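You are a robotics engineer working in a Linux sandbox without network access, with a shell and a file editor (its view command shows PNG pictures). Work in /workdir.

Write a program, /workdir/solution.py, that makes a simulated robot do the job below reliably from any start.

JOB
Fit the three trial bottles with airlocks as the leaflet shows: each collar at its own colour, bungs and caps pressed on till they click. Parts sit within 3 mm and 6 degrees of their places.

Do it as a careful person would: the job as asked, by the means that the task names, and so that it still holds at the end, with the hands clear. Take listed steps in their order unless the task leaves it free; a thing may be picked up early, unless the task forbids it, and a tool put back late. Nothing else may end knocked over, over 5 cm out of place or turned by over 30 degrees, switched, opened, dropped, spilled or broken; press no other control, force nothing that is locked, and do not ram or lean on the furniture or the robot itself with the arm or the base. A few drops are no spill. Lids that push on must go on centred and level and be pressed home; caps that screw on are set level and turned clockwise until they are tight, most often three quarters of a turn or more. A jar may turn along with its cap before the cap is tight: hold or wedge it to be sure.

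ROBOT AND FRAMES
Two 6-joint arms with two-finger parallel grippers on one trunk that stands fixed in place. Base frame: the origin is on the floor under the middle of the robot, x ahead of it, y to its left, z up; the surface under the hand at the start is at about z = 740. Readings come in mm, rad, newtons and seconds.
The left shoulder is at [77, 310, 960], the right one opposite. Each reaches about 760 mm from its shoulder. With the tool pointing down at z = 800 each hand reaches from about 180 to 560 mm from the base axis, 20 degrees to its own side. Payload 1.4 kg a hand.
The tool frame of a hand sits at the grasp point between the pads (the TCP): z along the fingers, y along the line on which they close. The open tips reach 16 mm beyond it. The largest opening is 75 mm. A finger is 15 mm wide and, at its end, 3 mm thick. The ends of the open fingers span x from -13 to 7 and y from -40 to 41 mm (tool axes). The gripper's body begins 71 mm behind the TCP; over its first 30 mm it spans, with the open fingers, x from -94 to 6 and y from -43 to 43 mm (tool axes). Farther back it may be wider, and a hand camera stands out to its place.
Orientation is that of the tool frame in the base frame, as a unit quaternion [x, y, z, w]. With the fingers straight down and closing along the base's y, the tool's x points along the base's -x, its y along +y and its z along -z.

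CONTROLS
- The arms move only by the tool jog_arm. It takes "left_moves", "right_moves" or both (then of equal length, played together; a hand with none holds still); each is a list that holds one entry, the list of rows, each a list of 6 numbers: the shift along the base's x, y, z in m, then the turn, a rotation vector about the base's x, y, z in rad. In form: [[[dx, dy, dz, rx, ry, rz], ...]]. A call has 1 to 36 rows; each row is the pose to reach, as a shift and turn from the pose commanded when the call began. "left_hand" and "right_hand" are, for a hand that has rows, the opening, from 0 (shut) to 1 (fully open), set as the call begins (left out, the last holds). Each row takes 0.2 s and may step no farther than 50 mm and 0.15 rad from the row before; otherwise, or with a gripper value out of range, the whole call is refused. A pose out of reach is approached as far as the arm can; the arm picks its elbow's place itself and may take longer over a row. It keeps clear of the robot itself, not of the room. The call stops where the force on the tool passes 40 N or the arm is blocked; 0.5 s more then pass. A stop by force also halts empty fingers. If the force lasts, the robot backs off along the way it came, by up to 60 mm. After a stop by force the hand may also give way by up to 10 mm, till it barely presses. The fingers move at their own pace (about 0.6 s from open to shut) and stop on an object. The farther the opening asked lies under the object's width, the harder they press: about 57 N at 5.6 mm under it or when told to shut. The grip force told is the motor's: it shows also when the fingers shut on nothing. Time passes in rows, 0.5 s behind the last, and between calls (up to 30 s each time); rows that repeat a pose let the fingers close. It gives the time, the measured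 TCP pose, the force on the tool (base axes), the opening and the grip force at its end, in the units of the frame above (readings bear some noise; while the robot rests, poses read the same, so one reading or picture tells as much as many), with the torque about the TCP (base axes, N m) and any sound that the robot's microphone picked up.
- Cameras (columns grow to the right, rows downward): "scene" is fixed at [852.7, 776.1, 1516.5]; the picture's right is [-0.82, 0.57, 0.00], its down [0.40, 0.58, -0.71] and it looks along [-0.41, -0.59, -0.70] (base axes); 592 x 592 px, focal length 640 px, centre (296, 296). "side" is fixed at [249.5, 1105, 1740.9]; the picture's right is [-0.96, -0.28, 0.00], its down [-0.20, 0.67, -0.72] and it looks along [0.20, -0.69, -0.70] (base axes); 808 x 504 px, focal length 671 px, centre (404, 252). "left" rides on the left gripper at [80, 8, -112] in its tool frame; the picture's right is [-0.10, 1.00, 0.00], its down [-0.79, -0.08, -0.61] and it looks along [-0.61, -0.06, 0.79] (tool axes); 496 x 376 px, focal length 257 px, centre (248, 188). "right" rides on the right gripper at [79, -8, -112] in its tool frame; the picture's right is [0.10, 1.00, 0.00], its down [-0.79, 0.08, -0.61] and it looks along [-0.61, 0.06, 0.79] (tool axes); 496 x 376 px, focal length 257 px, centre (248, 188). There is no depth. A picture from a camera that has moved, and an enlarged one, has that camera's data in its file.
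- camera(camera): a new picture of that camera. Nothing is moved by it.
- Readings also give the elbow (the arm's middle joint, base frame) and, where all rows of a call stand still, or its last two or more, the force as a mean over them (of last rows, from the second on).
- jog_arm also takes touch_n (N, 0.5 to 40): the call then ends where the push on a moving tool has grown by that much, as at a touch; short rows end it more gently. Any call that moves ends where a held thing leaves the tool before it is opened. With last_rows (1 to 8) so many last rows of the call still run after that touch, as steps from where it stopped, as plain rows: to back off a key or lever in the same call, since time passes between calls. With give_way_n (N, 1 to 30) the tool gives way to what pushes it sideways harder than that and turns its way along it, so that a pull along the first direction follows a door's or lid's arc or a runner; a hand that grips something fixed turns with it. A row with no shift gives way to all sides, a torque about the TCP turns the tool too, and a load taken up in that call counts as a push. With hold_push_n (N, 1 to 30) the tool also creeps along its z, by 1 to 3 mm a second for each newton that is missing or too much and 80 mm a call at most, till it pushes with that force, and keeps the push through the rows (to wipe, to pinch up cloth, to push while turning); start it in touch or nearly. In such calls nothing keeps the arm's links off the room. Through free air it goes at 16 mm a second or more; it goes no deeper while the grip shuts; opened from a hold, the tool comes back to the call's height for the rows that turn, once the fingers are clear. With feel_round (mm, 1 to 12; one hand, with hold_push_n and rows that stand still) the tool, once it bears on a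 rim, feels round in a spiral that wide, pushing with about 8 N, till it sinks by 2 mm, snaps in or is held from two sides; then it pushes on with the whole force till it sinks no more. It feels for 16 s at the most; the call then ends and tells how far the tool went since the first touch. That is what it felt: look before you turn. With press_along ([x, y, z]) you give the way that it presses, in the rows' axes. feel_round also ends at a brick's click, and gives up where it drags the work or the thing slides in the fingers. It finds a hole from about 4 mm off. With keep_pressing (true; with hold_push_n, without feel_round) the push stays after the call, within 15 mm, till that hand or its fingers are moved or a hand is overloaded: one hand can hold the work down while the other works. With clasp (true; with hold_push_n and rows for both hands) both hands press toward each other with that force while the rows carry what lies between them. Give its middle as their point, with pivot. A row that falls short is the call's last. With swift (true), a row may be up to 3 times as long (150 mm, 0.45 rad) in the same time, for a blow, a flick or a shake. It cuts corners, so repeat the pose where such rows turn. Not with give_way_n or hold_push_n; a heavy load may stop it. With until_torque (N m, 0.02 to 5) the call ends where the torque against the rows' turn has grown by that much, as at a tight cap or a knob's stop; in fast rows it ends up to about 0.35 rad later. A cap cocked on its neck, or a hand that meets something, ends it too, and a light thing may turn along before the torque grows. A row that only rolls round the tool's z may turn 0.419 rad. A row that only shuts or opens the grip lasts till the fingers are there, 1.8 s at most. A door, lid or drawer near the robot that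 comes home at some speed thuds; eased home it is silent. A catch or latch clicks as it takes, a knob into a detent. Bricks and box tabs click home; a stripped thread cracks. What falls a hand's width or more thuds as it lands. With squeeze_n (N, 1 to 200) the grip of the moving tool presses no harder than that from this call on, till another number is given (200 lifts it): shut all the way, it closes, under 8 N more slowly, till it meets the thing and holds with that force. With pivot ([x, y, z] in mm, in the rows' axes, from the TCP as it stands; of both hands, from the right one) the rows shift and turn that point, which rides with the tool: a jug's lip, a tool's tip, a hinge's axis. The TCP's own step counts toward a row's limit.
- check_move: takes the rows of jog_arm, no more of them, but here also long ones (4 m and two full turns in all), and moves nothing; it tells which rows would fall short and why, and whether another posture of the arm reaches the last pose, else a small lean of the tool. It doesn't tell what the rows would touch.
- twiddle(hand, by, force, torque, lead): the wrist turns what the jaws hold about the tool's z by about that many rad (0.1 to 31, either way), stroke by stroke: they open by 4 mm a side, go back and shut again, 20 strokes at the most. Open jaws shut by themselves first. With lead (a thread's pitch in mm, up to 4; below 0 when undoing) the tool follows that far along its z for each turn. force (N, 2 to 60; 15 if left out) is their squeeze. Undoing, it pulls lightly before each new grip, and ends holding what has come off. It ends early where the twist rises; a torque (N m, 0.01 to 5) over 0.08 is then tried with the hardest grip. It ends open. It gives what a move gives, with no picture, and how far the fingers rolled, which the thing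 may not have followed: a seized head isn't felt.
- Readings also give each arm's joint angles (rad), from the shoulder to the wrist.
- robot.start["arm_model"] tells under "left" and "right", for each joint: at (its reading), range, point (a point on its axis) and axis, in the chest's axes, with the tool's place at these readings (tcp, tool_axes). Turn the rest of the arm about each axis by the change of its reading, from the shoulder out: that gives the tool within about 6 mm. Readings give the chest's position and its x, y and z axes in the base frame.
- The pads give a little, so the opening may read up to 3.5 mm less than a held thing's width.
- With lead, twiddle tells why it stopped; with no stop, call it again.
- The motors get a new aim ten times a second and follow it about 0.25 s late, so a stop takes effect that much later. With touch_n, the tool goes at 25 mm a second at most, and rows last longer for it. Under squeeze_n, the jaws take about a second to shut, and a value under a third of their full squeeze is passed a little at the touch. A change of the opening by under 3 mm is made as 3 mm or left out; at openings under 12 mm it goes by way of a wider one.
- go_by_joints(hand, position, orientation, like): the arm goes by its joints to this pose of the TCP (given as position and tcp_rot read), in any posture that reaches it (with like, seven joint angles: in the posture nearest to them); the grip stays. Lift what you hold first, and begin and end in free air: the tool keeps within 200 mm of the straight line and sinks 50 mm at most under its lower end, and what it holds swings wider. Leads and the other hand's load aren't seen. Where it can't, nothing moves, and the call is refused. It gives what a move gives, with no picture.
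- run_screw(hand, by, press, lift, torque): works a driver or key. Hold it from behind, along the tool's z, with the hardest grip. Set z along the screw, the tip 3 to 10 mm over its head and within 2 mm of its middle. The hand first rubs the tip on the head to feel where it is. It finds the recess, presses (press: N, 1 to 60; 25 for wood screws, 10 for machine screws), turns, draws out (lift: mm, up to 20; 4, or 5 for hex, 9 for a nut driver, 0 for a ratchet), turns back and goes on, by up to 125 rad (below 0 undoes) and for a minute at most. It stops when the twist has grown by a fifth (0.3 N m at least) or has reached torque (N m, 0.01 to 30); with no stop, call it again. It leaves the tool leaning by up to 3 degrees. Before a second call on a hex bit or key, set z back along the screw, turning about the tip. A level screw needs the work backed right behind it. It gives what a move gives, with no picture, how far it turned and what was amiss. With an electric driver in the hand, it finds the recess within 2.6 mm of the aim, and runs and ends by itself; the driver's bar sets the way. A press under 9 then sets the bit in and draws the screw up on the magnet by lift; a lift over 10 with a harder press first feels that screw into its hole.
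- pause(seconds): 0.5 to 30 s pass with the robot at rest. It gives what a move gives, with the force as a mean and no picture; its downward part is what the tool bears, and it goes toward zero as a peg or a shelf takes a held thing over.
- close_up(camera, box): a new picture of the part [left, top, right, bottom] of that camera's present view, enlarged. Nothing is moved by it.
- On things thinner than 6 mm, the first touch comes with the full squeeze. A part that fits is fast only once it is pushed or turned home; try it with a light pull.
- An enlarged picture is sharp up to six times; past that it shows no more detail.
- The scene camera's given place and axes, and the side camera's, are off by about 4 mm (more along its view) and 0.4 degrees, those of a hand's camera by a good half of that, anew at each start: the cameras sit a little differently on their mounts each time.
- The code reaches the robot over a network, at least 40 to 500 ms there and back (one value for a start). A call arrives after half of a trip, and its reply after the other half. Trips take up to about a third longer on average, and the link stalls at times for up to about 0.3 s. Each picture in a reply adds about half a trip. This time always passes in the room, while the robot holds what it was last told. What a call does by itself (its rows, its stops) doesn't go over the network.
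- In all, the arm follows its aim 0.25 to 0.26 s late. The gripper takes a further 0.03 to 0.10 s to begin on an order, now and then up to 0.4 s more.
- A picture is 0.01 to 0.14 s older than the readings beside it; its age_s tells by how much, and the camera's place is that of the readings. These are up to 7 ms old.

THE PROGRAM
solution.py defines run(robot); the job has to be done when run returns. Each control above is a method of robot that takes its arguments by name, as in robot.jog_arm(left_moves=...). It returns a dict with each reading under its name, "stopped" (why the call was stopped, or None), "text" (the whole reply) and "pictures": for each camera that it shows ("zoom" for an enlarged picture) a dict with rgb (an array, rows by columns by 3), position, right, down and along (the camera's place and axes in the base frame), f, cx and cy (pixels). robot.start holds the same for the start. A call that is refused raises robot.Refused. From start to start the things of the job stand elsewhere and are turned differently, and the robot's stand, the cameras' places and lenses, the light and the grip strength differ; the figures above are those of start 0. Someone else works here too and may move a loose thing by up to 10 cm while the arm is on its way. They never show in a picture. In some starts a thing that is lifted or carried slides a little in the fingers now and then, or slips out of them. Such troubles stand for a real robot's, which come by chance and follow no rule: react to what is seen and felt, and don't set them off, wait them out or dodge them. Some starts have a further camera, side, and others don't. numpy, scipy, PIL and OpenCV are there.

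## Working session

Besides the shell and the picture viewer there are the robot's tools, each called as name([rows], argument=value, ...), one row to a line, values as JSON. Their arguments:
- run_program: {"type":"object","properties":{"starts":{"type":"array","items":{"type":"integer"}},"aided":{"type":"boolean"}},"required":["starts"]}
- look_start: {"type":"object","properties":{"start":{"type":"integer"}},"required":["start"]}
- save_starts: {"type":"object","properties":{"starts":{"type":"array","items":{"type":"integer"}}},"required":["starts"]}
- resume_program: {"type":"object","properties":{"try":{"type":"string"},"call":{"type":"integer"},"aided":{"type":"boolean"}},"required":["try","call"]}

Start 0 reads:
clock: 0.0
left_position: [266.6, 453.1, 965.7]
left_tcp_rot: [-0.005, 1.0, 0.002, -0.005]
left_force: [0.3, 0.2, 1.0]
left_wrist_torque: [0.01, 0.02, -0.01]
left_gripper_width: 75.0
left_grip_force: 0.1
left_joint angles: [-0.545, 0.091, 0.0, 1.789, 1.269, 1.58, -0.534]
left_elbow: [97.9, 323.0, 1222.9]
right_position: [307.7, -136.4, 1021.6]
right_tcp_rot: [-0.004, 1.0, 0.007, 0.008]
right_force: [-0.1, -0.1, -0.4]
right_wrist_torque: [0.05, -0.01, 0.01]
right_gripper_width: 75.0
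right_grip_force: 0.1
right_joint angles: [0.511, 0.236, 0.0, 1.393, 1.492, 1.567, 0.503]
right_elbow: [130.9, -260.1, 1217.0]
chest position: [-0.2, -0.0, 960.0]
chest axes: [[1.0, 0.0, 0.0], [0.0, 1.0, 0.0], [0.0, 0.0, 1.0]]
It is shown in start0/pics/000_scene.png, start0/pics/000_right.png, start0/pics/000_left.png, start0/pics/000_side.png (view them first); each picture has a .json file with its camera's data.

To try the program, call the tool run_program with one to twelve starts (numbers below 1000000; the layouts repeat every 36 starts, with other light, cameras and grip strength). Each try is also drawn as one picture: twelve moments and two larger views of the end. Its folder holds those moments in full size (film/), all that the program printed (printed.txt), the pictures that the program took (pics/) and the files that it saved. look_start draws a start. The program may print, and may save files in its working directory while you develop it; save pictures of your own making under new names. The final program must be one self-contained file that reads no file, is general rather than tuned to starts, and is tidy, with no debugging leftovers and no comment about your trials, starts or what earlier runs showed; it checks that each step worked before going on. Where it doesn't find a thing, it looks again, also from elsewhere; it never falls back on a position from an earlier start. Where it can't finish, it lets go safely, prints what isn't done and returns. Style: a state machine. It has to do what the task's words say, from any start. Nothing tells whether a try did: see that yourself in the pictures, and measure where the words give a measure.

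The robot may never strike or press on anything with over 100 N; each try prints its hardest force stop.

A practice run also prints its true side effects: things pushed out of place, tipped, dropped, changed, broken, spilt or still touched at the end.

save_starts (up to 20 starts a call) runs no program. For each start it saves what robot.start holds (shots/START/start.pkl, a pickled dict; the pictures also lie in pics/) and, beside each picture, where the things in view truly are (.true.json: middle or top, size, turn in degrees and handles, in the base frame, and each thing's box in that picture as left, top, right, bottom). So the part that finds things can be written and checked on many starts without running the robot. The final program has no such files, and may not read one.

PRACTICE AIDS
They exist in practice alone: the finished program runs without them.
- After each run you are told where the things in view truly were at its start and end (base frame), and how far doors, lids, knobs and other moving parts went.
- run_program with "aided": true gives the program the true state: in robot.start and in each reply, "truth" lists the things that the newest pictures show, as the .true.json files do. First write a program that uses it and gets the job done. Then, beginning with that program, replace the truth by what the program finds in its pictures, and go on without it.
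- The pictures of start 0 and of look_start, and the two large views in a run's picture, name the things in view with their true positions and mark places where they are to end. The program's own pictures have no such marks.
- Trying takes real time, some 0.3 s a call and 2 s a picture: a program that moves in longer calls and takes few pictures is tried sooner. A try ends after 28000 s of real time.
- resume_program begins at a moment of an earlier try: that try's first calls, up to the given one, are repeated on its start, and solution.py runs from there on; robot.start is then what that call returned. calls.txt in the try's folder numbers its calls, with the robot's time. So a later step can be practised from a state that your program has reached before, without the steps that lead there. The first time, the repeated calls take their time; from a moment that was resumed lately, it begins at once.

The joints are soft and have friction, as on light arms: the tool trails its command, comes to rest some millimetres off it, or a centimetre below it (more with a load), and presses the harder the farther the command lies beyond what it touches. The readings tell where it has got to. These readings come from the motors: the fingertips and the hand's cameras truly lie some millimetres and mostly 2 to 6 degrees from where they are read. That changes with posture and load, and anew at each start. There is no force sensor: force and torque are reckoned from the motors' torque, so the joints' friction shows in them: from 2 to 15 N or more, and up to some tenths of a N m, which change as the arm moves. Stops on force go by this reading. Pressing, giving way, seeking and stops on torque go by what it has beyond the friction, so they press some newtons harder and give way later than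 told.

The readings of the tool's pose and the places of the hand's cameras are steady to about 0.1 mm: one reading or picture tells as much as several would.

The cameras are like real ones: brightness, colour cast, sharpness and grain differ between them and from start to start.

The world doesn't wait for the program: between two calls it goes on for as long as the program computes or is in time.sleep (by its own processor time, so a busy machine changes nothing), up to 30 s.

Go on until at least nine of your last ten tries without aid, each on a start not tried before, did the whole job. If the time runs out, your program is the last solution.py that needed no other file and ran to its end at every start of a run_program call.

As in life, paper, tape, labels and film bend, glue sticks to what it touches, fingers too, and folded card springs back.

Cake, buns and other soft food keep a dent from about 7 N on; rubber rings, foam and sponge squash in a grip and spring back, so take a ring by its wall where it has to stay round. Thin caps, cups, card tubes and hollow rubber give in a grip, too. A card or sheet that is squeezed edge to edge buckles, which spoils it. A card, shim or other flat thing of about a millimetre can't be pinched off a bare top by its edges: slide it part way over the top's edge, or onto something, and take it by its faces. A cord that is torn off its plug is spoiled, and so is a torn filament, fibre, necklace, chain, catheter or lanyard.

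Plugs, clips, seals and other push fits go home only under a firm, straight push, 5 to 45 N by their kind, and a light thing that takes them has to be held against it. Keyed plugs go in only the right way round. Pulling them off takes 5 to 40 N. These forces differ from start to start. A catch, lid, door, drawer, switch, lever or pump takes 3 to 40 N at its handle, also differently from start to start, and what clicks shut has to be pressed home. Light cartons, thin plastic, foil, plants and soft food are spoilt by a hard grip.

```bash
cd /workdir; ls -laR . | head -50; cat start0/pics/*.json; nproc; free -g; python3 -V
```

```text
.:
total 16
drwxr-xr-x  4 agent agent 4096 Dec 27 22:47 .
drwxr-xr-x 22 root  root  4096 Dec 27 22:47 ..
drwxr-xr-x  2 agent agent 4096 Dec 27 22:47 pics
drwxr-xr-x  3 agent agent 4096 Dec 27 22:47 start0

./pics:
total 8
drwxr-xr-x 2 agent agent 4096 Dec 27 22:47 .
drwxr-xr-x 4 agent agent 4096 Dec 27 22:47 ..

./start0:
total 12
drwxr-xr-x 3 agent agent 4096 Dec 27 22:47 .
drwxr-xr-x 4 agent agent 4096 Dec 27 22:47 ..
drwxr-xr-x 2 agent agent 4096 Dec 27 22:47 pics

./start0/pics:
total 1708
drwxr-xr-x 2 agent agent   4096 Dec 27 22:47 .
drwxr-xr-x 3 agent agent   4096 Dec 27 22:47 ..
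-rw-r--r-- 1 agent agent    196 Jan  1  1970 000_left.json
-rw-r--r-- 1 agent agent 287087 Jan  1  1970 000_left.png
-rw-r--r-- 1 agent agent    196 Jan  1  1970 000_right.json
-rw-r--r-- 1 agent agent 266439 Jan  1  1970 000_right.png
-rw-r--r-- 1 agent agent    195 Jan  1  1970 000_scene.json
-rw-r--r-- 1 agent agent 514887 Jan  1  1970 000_scene.png
-rw-r--r-- 1 agent agent    198 Jan  1  1970 000_side.json
-rw-r--r-- 1 agent agent 644547 Jan  1  1970 000_side.png
{"position": [188.6, 459.8, 1078.6], "right": [0.0879, 0.9961, 0.0045], "down": [0.7946, -0.0728, 0.6026], "along": [0.6006, -0.0494, -0.798], "f": 256.8, "cx": 248.0, "cy": 188.0, "age_s": 0.032}{"position": [226.0, -146.1, 1132.2], "right": [-0.1047, 0.9944, 0.013], "down": [0.7774, 0.0737, 0.6246], "along": [0.6201, 0.0755, -0.7809], "f": 256.8, "cx": 248.0, "cy": 188.0, "age_s": 0.045}{"position": [852.7, 776.1, 1516.5], "right": [-0.8221, 0.5694, 0.0], "down": [0.3998, 0.5772, -0.712], "along": [-0.4054, -0.5853, -0.7022], "f": 640.5, "cx": 296.0, "cy": 296.0, "age_s": 0.115}{"position": [249.5, 1105.0, 1740.9], "right": [-0.9591, -0.2832, 0.0], "down": [-0.1979, 0.6701, -0.7154], "along": [0.2026, -0.6861, -0.6987], "f": 670.9, "cx": 404.0, "cy": 252.0, "age_s": 0.088}2
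               total        used        free      shared  buff/cache   available
Mem:               3           0           3           0           0           3
Swap:              0           0           0
Python 3.13.15
```

View /workdir/start0/pics/000_scene.png

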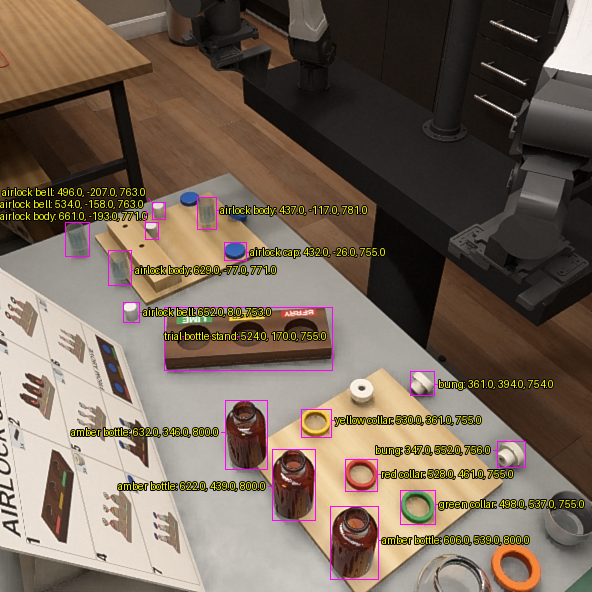

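View /workdir/start0/pics/000_side.png

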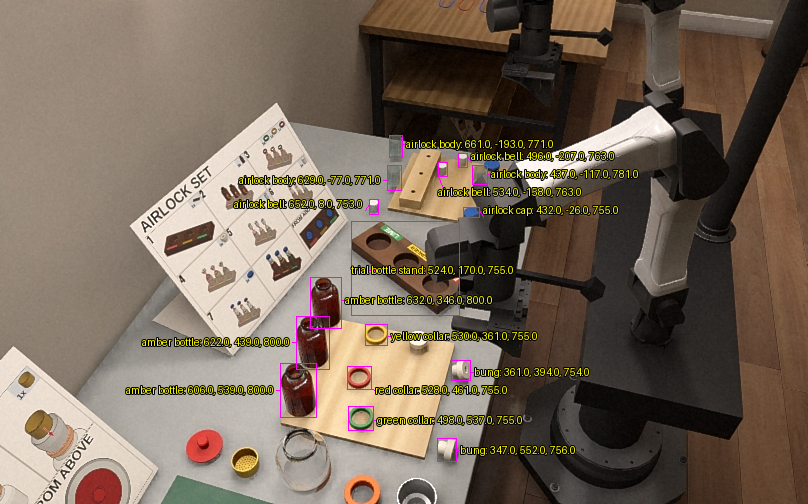

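View /workdir/start0/pics/000_right.png

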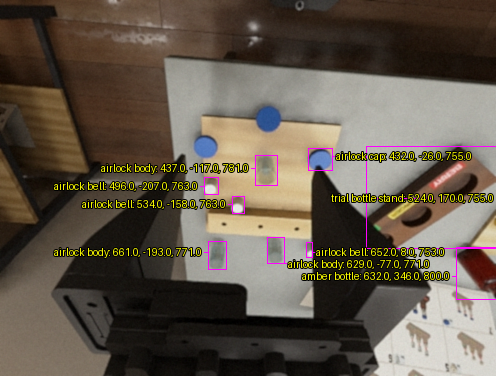

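View /workdir/start0/pics/000_left.png

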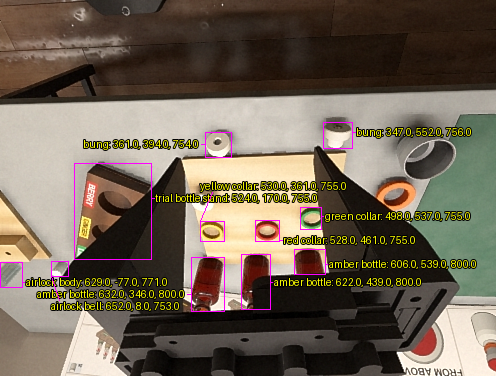

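save_starts(starts=[0,1,2,3,4,5,6,7,8,9,10,11,12,13,14,15,16,17,18,19])

```text
shots/0: start.pkl, pics/000_scene.true.json, pics/000_right.true.json, pics/000_left.true.json, pics/000_side.true.json
shots/1: start.pkl, pics/000_scene.true.json, pics/000_right.true.json, pics/000_left.true.json, pics/000_side.true.json
shots/2: start.pkl, pics/000_scene.true.json, pics/000_right.true.json, pics/000_left.true.json, pics/000_side.true.json
shots/3: start.pkl, pics/000_scene.true.json, pics/000_right.true.json, pics/000_left.true.json, pics/000_side.true.json
shots/4: start.pkl, pics/000_scene.true.json, pics/000_right.true.json, pics/000_left.true.json, pics/000_side.true.json
shots/5: start.pkl, pics/000_scene.true.json, pics/000_right.true.json, pics/000_left.true.json, pics/000_side.true.json
shots/6: start.pkl, pics/000_scene.true.json, pics/000_right.true.json, pics/000_left.true.json, pics/000_side.true.json
shots/7: start.pkl, pics/000_scene.true.json, pics/000_right.true.json, pics/000_left.true.json, pics/000_side.true.json
shots/8: start.pkl, pics/000_scene.true.json, pics/000_right.true.json, pics/000_left.true.json, pics/000_side.true.json
shots/9: start.pkl, pics/000_scene.true.json, pics/000_right.true.json, pics/000_left.true.json, pics/000_side.true.json
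shots/10: start.pkl, pics/000_scene.true.json, pics/000_right.true.json, pics/000_left.true.json, pics/000_side.true.json
shots/11: start.pkl, pics/000_scene.true.json, pics/000_right.true.json, pics/000_left.true.json, pics/000_side.true.json
shots/12: start.pkl, pics/000_scene.true.json, pics/000_right.true.json, pics/000_left.true.json, pics/000_side.true.json
shots/13: start.pkl, pics/000_scene.true.json, pics/000_right.true.json, pics/000_left.true.json, pics/000_side.true.json
shots/14: start.pkl, pics/000_scene.true.json, pics/000_right.true.json, pics/000_left.true.json, pics/000_side.true.json
shots/15: start.pkl, pics/000_scene.true.json, pics/000_right.true.json, pics/000_left.true.json, pics/000_side.true.json
shots/16: start.pkl, pics/000_scene.true.json, pics/000_right.true.json, pics/000_left.true.json, pics/000_side.true.json
shots/17: start.pkl, pics/000_scene.true.json, pics/000_right.true.json, pics/000_left.true.json, pics/000_side.true.json
shots/18: start.pkl, pics/000_scene.true.json, pics/000_right.true.json, pics/000_left.true.json, pics/000_side.true.json
shots/19: start.pkl, pics/000_scene.true.json, pics/000_right.true.json, pics/000_left.true.json, pics/000_side.true.json
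```

```bash
cd /workdir; ls shots shots/0 shots/0/pics; cat shots/0/pics/*scene*.true.json; pip list 2>/dev/null
```

```text
shots:
0
1
10
11
12
13
14
15
16
17
18
19
2
3
4
5
6
7
8
9

shots/0:
pics
start.pkl

shots/0/pics:
000_left.json
000_left.png
000_left.true.json
000_right.json
000_right.png
000_right.true.json
000_scene.json
000_scene.png
000_scene.true.json
000_side.json
000_side.png
000_side.true.json
{"time_s": 0.0, "things": [{"name": "trial bottle stand", "centre": [524.0, 170.0, 755.0], "size": [256.0, 88.0, 30.0], "yaw": -30.0, "tilt": 0, "foot_top_z": [740.0, 770.0], "box": [164, 307, 332, 370]}, {"name": "amber bottle", "centre": [606.0, 539.0, 800.0], "size": [52.0, 52.0, 100.0], "yaw": -34.0, "tilt": 0, "foot_top_z": [750.0, 850.0], "box": [330, 506, 378, 579]}, {"name": "red collar", "centre": [528.0, 461.0, 755.0], "size": [42.0, 42.0, 11.0], "yaw": -32.0, "tilt": 0, "foot_top_z": [750.0, 761.0], "box": [345, 459, 377, 491]}, {"name": "airlock body", "centre": [661.0, -193.0, 771.0], "size": [32.0, 32.0, 63.0], "yaw": 138.0, "tilt": 0, "foot_top_z": [740.0, 803.0], "box": [65, 222, 89, 256]}, {"name": "airlock bell", "centre": [534.0, -158.0, 763.0], "size": [21.0, 21.0, 26.0], "yaw": 35.0, "tilt": 0, "foot_top_z": [750.0, 775.0], "box": [145, 222, 158, 239]}, {"name": "amber bottle", "centre": [622.0, 439.0, 800.0], "size": [52.0, 52.0, 100.0], "yaw": -164.0, "tilt": 0, "foot_top_z": [750.0, 850.0], "box": [272, 449, 315, 520]}, {"name": "yellow collar", "centre": [530.0, 361.0, 755.0], "size": [42.0, 42.0, 11.0], "yaw": -175.0, "tilt": 0, "foot_top_z": [750.0, 761.0], "box": [301, 409, 331, 437]}, {"name": "airlock body", "centre": [629.0, -77.0, 771.0], "size": [32.0, 32.0, 63.0], "yaw": 98.0, "tilt": 0, "foot_top_z": [740.0, 803.0], "box": [108, 250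, 131, 285]}, {"name": "airlock bell", "centre": [496.0, -207.0, 763.0], "size": [21.0, 21.0, 26.0], "yaw": -63.0, "tilt": 0, "foot_top_z": [750.0, 775.0], "box": [152, 202, 165, 219]}, {"name": "amber bottle", "centre": [632.0, 346.0, 800.0], "size": [52.0, 52.0, 100.0], "yaw": -5.0, "tilt": 0, "foot_top_z": [750.0, 850.0], "box": [225, 400, 267, 469]}, {"name": "green collar", "centre": [498.0, 537.0, 755.0], "size": [42.0, 42.0, 11.0], "yaw": -88.0, "tilt": 0, "foot_top_z": [750.0, 761.0], "box": [400, 490, 435, 524]}, {"name": "airlock body", "centre": [437.0, -117.0, 781.0], "size": [32.0, 32.0, 63.0], "yaw": -131.0, "tilt": 0, "foot_top_z": [750.0, 813.0], "box": [197, 197, 216, 229]}, {"name": "airlock bell", "centre": [652.0, 8.0, 753.0], "size": [21.0, 21.0, 26.0], "yaw": 117.0, "tilt": 0, "foot_top_z": [740.0, 765.0], "box": [123, 302, 139, 322]}, {"name": "bung", "centre": [347.0, 552.0, 756.0], "size": [34.0, 34.0, 25.0], "yaw": 90.0, "tilt": 90, "foot_top_z": [732.0, 780.0], "box": [497, 441, 525, 467]}, {"name": "airlock cap", "centre": [432.0, -26.0, 755.0], "size": [38.0, 38.0, 11.0], "yaw": -120.0, "tilt": 0, "foot_top_z": [750.0, 761.0], "box": [224, 242, 246, 260]}, {"name": "bung", "centre": [361.0, 394.0, 754.0], "size": [34.0, 34.0, 25.0], "yaw": -95.0, "tilt": 62, "foot_top_z": [729.0, 778.0], "box": [410, 371, 434, 395]}]}
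```

save_starts(starts=[20,21,22,23,24,25,26,27,28,29,30,31,32,33,34,35])

```text
shots/20: start.pkl, pics/000_scene.true.json, pics/000_right.true.json, pics/000_left.true.json, pics/000_side.true.json
shots/21: start.pkl, pics/000_scene.true.json, pics/000_right.true.json, pics/000_left.true.json, pics/000_side.true.json
shots/22: start.pkl, pics/000_scene.true.json, pics/000_right.true.json, pics/000_left.true.json, pics/000_side.true.json
shots/23: start.pkl, pics/000_scene.true.json, pics/000_right.true.json, pics/000_left.true.json, pics/000_side.true.json
shots/24: start.pkl, pics/000_scene.true.json, pics/000_right.true.json, pics/000_left.true.json, pics/000_side.true.json
shots/25: start.pkl, pics/000_scene.true.json, pics/000_right.true.json, pics/000_left.true.json, pics/000_side.true.json
shots/26: start.pkl, pics/000_scene.true.json, pics/000_right.true.json, pics/000_left.true.json, pics/000_side.true.json
shots/27: start.pkl, pics/000_scene.true.json, pics/000_right.true.json, pics/000_left.true.json, pics/000_side.true.json
shots/28: start.pkl, pics/000_scene.true.json, pics/000_right.true.json, pics/000_left.true.json, pics/000_side.true.json
shots/29: start.pkl, pics/000_scene.true.json, pics/000_right.true.json, pics/000_left.true.json, pics/000_side.true.json
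shots/30: start.pkl, pics/000_scene.true.json, pics/000_right.true.json, pics/000_left.true.json, pics/000_side.true.json
shots/31: start.pkl, pics/000_scene.true.json, pics/000_right.true.json, pics/000_left.true.json, pics/000_side.true.json
shots/32: start.pkl, pics/000_scene.true.json, pics/000_right.true.json, pics/000_left.true.json, pics/000_side.true.json
shots/33: start.pkl, pics/000_scene.true.json, pics/000_right.true.json, pics/000_left.true.json, pics/000_side.true.json
shots/34: start.pkl, pics/000_scene.true.json, pics/000_right.true.json, pics/000_left.true.json, pics/000_side.true.json
shots/35: start.pkl, pics/000_scene.true.json, pics/000_right.true.json, pics/000_left.true.json, pics/000_side.true.json
```

```bash
cd /workdir; mkdir -p tmp; cat > tools_montage.py <<'EOF'
import sys, pickle, numpy as np, cv2
def montage(ims, cols, path, scale=1.0, labels=None):
    ims=[cv2.resize(i,None,fx=scale,fy=scale,interpolation=cv2.INTER_AREA if scale<1 else cv2.INTER_CUBIC) if scale!=1 else i.copy() for i in ims]
    h=max(i.shape[0] for i in ims); w=max(i.shape[1] for i in ims)
    rows=(len(ims)+cols-1)//cols
    out=np.zeros((rows*h,cols*w,3),np.uint8)
    for k,i in enumerate(ims):
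        if i.ndim==2: i=np.dstack([i]*3)
        i=np.ascontiguousarray(i)
        if labels: cv2.putText(i,str(labels[k]),(4,16),cv2.FONT_HERSHEY_SIMPLEX,0.55,(0,255,0),2)
        out[(k//cols)*h:(k//cols)*h+i.shape[0],(k%cols)*w:(k%cols)*w+i.shape[1]]=i
    cv2.imwrite(path,out[...,::-1])
def load(n): return pickle.load(open(f'/workdir/shots/{n}/start.pkl','rb'))
EOF
python3 -c "
from tools_montage import *
for b in range(4):
    ns=range(b*9,b*9+9)
    montage([load(n)['pictures']['scene']['rgb'] for n in ns],3,f'tmp/m{b}.png',1.0,list(ns))
for n in range(36):
    s=load(n);p=s['pictures']
    print(n,list(p),p['scene']['position'],p['scene']['f'],p['scene']['rgb'].shape,p['left']['f'],p['left']['rgb'].shape,s['left_position'],s['right_position'],s['chest position'])
"
```

```text
0 ['scene', 'right', 'left', 'side'] [ 852.7  776.1 1516.5] 640.5 (592, 592, 3) 256.8 (376, 496, 3) [266.6, 453.1, 965.7] [307.7, -136.4, 1021.6] [-0.2, -0.0, 960.0]
1 ['scene', 'right', 'left', 'side'] [ 662.8  858.  1538.1] 592.9 (592, 592, 3) 256.8 (376, 496, 3) [253.3, 468.7, 1014.7] [266.4, -452.3, 1023.2] [0.0, 0.0, 960.0]
2 ['scene', 'right', 'left', 'side'] [ 817.3  512.4 1663.3] 589.6 (592, 592, 3) 256.8 (376, 496, 3) [268.4, 450.8, 986.4] [309.6, -124.7, 1007.1] [-0.0, 0.1, 960.1]
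3 ['scene', 'right', 'left', 'side'] [ 678.1 -425.2 1658.4] 645.3 (592, 592, 3) 256.8 (376, 496, 3) [279.2, 430.5, 1015.8] [281.4, -179.3, 1017.5] [-0.1, 0.0, 959.9]
4 ['scene', 'right', 'left', 'side'] [ 516.8 -565.9 1388.2] 656.2 (592, 592, 3) 256.8 (376, 496, 3) [247.4, 482.0, 998.7] [320.3, -94.0, 967.0] [0.1, -0.1, 960.0]
5 ['scene', 'right', 'left', 'side'] [ 709.9 -511.2 1592.7] 632.3 (592, 592, 3) 256.8 (376, 496, 3) [293.1, 403.4, 963.5] [288.5, -271.0, 966.4] [-0.0, 0.1, 960.0]
6 ['scene', 'right', 'left', 'side'] [  34.3  852.8 1891.1] 777.6 (592, 592, 3) 256.8 (376, 496, 3) [268.9, 449.2, 964.5] [351.4, -180.8, 966.7] [0.3, 0.2, 960.0]
7 ['scene', 'right', 'left', 'side'] [ 125.2 -495.5 1698.4] 741.6 (592, 592, 3) 256.8 (376, 496, 3) [263.7, 461.2, 966.3] [258.7, -465.3, 965.7] [0.0, -0.0, 960.0]
8 ['scene', 'right', 'left', 'side'] [ 566.  -894.1 1648.7] 813.3 (592, 592, 3) 256.8 (376, 496, 3) [258.2, 461.9, 964.8] [319.5, -97.3, 967.2] [0.0, -0.2, 960.0]
9 ['scene', 'right', 'left', 'side'] [ 517.1 -541.2 1481.1] 689.7 (592, 592, 3) 256.8 (376, 496, 3) [268.0, 450.1, 964.6] [298.9, -149.9, 999.4] [-0.1, -0.0, 960.1]
10 ['scene', 'right', 'left', 'side'] [ 473.3  800.3 1688.1] 601.0 (592, 592, 3) 256.8 (376, 496, 3) [250.6, 470.9, 1012.7] [314.1, -116.4, 966.8] [0.0, -0.1, 959.9]
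11 ['scene', 'right', 'left', 'side'] [ 672.  -521.7 1550.3] 638.9 (592, 592, 3) 256.8 (376, 496, 3) [287.6, 417.2, 965.0] [313.9, -240.4, 988.1] [0.1, 0.0, 960.0]
12 ['scene', 'right', 'left', 'side'] [ 201.  -555.3 1652.6] 813.3 (592, 592, 3) 256.8 (376, 496, 3) [220.9, 499.2, 966.2] [289.1, -416.4, 965.2] [-0.0, 0.0, 959.7]
13 ['scene', 'right', 'left', 'side'] [ 751.4 -603.  1444. ] 503.9 (592, 592, 3) 256.8 (376, 496, 3) [287.0, 417.9, 1012.8] [319.5, -232.4, 1006.6] [0.1, 0.0, 960.0]
14 ['scene', 'right', 'left', 'side'] [ 752.6 -505.7 1386.5] 541.6 (592, 592, 3) 256.8 (376, 496, 3) [270.0, 447.0, 1021.0] [341.6, -198.5, 966.8] [-0.0, -0.0, 959.9]
15 ['scene', 'right', 'left', 'side'] [ 190.8  650.2 1705.3] 591.3 (592, 592, 3) 256.8 (376, 496, 3) [271.8, 444.9, 964.8] [340.0, -200.6, 966.6] [-0.2, -0.1, 960.2]
16 ['scene', 'right', 'left', 'side'] [ 630.2 1006.1 1774.4] 813.3 (592, 592, 3) 256.8 (376, 496, 3) [279.2, 433.1, 1018.9] [320.4, -231.1, 966.5] [-0.1, -0.1, 960.2]
17 ['scene', 'right', 'left', 'side'] [ 254.  -642.6 1900.6] 813.3 (592, 592, 3) 256.8 (376, 496, 3) [268.3, 449.4, 965.9] [308.4, -128.1, 1009.2] [0.1, -0.1, 959.9]
18 ['scene', 'right', 'left', 'side'] [ 735.   993.6 1817.5] 765.8 (592, 592, 3) 256.8 (376, 496, 3) [266.5, 451.3, 965.8] [300.8, -145.4, 966.8] [0.0, -0.1, 960.0]
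19 ['scene', 'right', 'left', 'side'] [ 765.8  679.3 1634.5] 666.3 (592, 592, 3) 256.8 (376, 496, 3) [283.7, 429.6, 1018.4] [287.3, -170.0, 999.3] [0.0, 0.1, 959.9]
20 ['scene', 'right', 'left', 'side'] [ 757.1  782.3 1389.6] 592.3 (592, 592, 3) 256.8 (376, 496, 3) [279.8, 428.5, 963.3] [324.0, -226.4, 1011.0] [-0.0, -0.1, 960.0]
21 ['scene', 'right', 'left', 'side'] [  49.2 1111.4 2286.4] 813.3 (592, 592, 3) 256.8 (376, 496, 3) [283.7, 421.6, 985.4] [344.2, -255.6, 1007.7] [-0.0, -0.1, 960.0]
22 ['scene', 'right', 'left', 'side'] [ 609.7 1120.1 1759.8] 813.3 (592, 592, 3) 256.8 (376, 496, 3) [285.6, 418.9, 964.9] [366.7, -261.7, 966.9] [-0.1, -0.1, 960.1]
23 ['scene', 'right', 'left', 'side'] [ 783.7  782.8 1536.8] 645.2 (592, 592, 3) 256.8 (376, 496, 3) [268.2, 449.1, 965.5] [293.8, -159.1, 998.8] [-0.0, -0.0, 959.9]
24 ['scene', 'right', 'left', 'side'] [ 794.4 -523.8 1473.4] 544.5 (592, 592, 3) 256.8 (376, 496, 3) [274.8, 436.1, 964.8] [330.4, -216.7, 966.7] [0.0, 0.0, 960.1]
25 ['scene', 'right', 'left', 'side'] [ 862.6 -423.1 1378.3] 540.4 (592, 592, 3) 256.8 (376, 496, 3) [246.1, 480.3, 1006.4] [322.3, -87.9, 967.2] [-0.0, -0.1, 959.9]
26 ['scene', 'right', 'left', 'side'] [ 761.9  562.9 1581.4] 631.4 (592, 592, 3) 256.8 (376, 496, 3) [286.9, 423.9, 965.3] [345.2, -192.0, 966.9] [-0.1, -0.1, 960.0]
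27 ['scene', 'right', 'left', 'side'] [ 148.2  969.7 1930.5] 772.3 (592, 592, 3) 256.8 (376, 496, 3) [247.7, 472.7, 965.9] [310.1, -123.9, 967.2] [-0.2, 0.0, 960.0]
28 ['scene', 'right', 'left', 'side'] [ 756.6 -849.2 1591.2] 813.3 (592, 592, 3) 256.8 (376, 496, 3) [244.0, 479.3, 965.7] [314.4, -111.2, 989.3] [-0.1, -0.1, 959.8]
29 ['scene', 'right', 'left', 'side'] [ 740.1 -380.  1482.4] 621.6 (592, 592, 3) 256.8 (376, 496, 3) [232.2, 491.5, 965.5] [321.4, -92.0, 967.0] [-0.0, 0.0, 960.2]
30 ['scene', 'right', 'left', 'side'] [ -11.  -112.2 1698.6] 664.8 (592, 592, 3) 256.8 (376, 496, 3) [232.8, 490.3, 965.9] [318.7, -102.6, 967.1] [0.1, -0.1, 959.9]
31 ['scene', 'right', 'left', 'side'] [ 252.5 -388.1 1659.5] 618.9 (592, 592, 3) 256.8 (376, 496, 3) [282.3, 430.0, 966.0] [284.5, -175.3, 994.4] [-0.0, -0.0, 960.2]
32 ['scene', 'right', 'left', 'side'] [ 656.6 -516.7 1555.7] 528.6 (592, 592, 3) 256.8 (376, 496, 3) [269.6, 448.3, 965.1] [312.3, -117.9, 967.1] [0.0, -0.1, 960.1]
33 ['scene', 'right', 'left', 'side'] [ 696.7 -456.2 1449.5] 550.4 (592, 592, 3) 256.8 (376, 496, 3) [333.6, 211.4, 988.4] [258.5, -87.8, 994.6] [-0.1, 0.1, 960.1]
34 ['scene', 'right', 'left', 'side'] [ 484.5 1027.9 1423.4] 634.9 (592, 592, 3) 256.8 (376, 496, 3) [241.4, 481.7, 964.9] [313.4, -115.7, 998.6] [0.2, -0.1, 959.9]
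35 ['scene', 'right', 'left', 'side'] [ 717.6  827.  1542. ] 620.7 (592, 592, 3) 256.8 (376, 496, 3) [257.3, 462.6, 965.4] [317.7, -102.4, 967.1] [-0.4, -0.1, 960.1]
```

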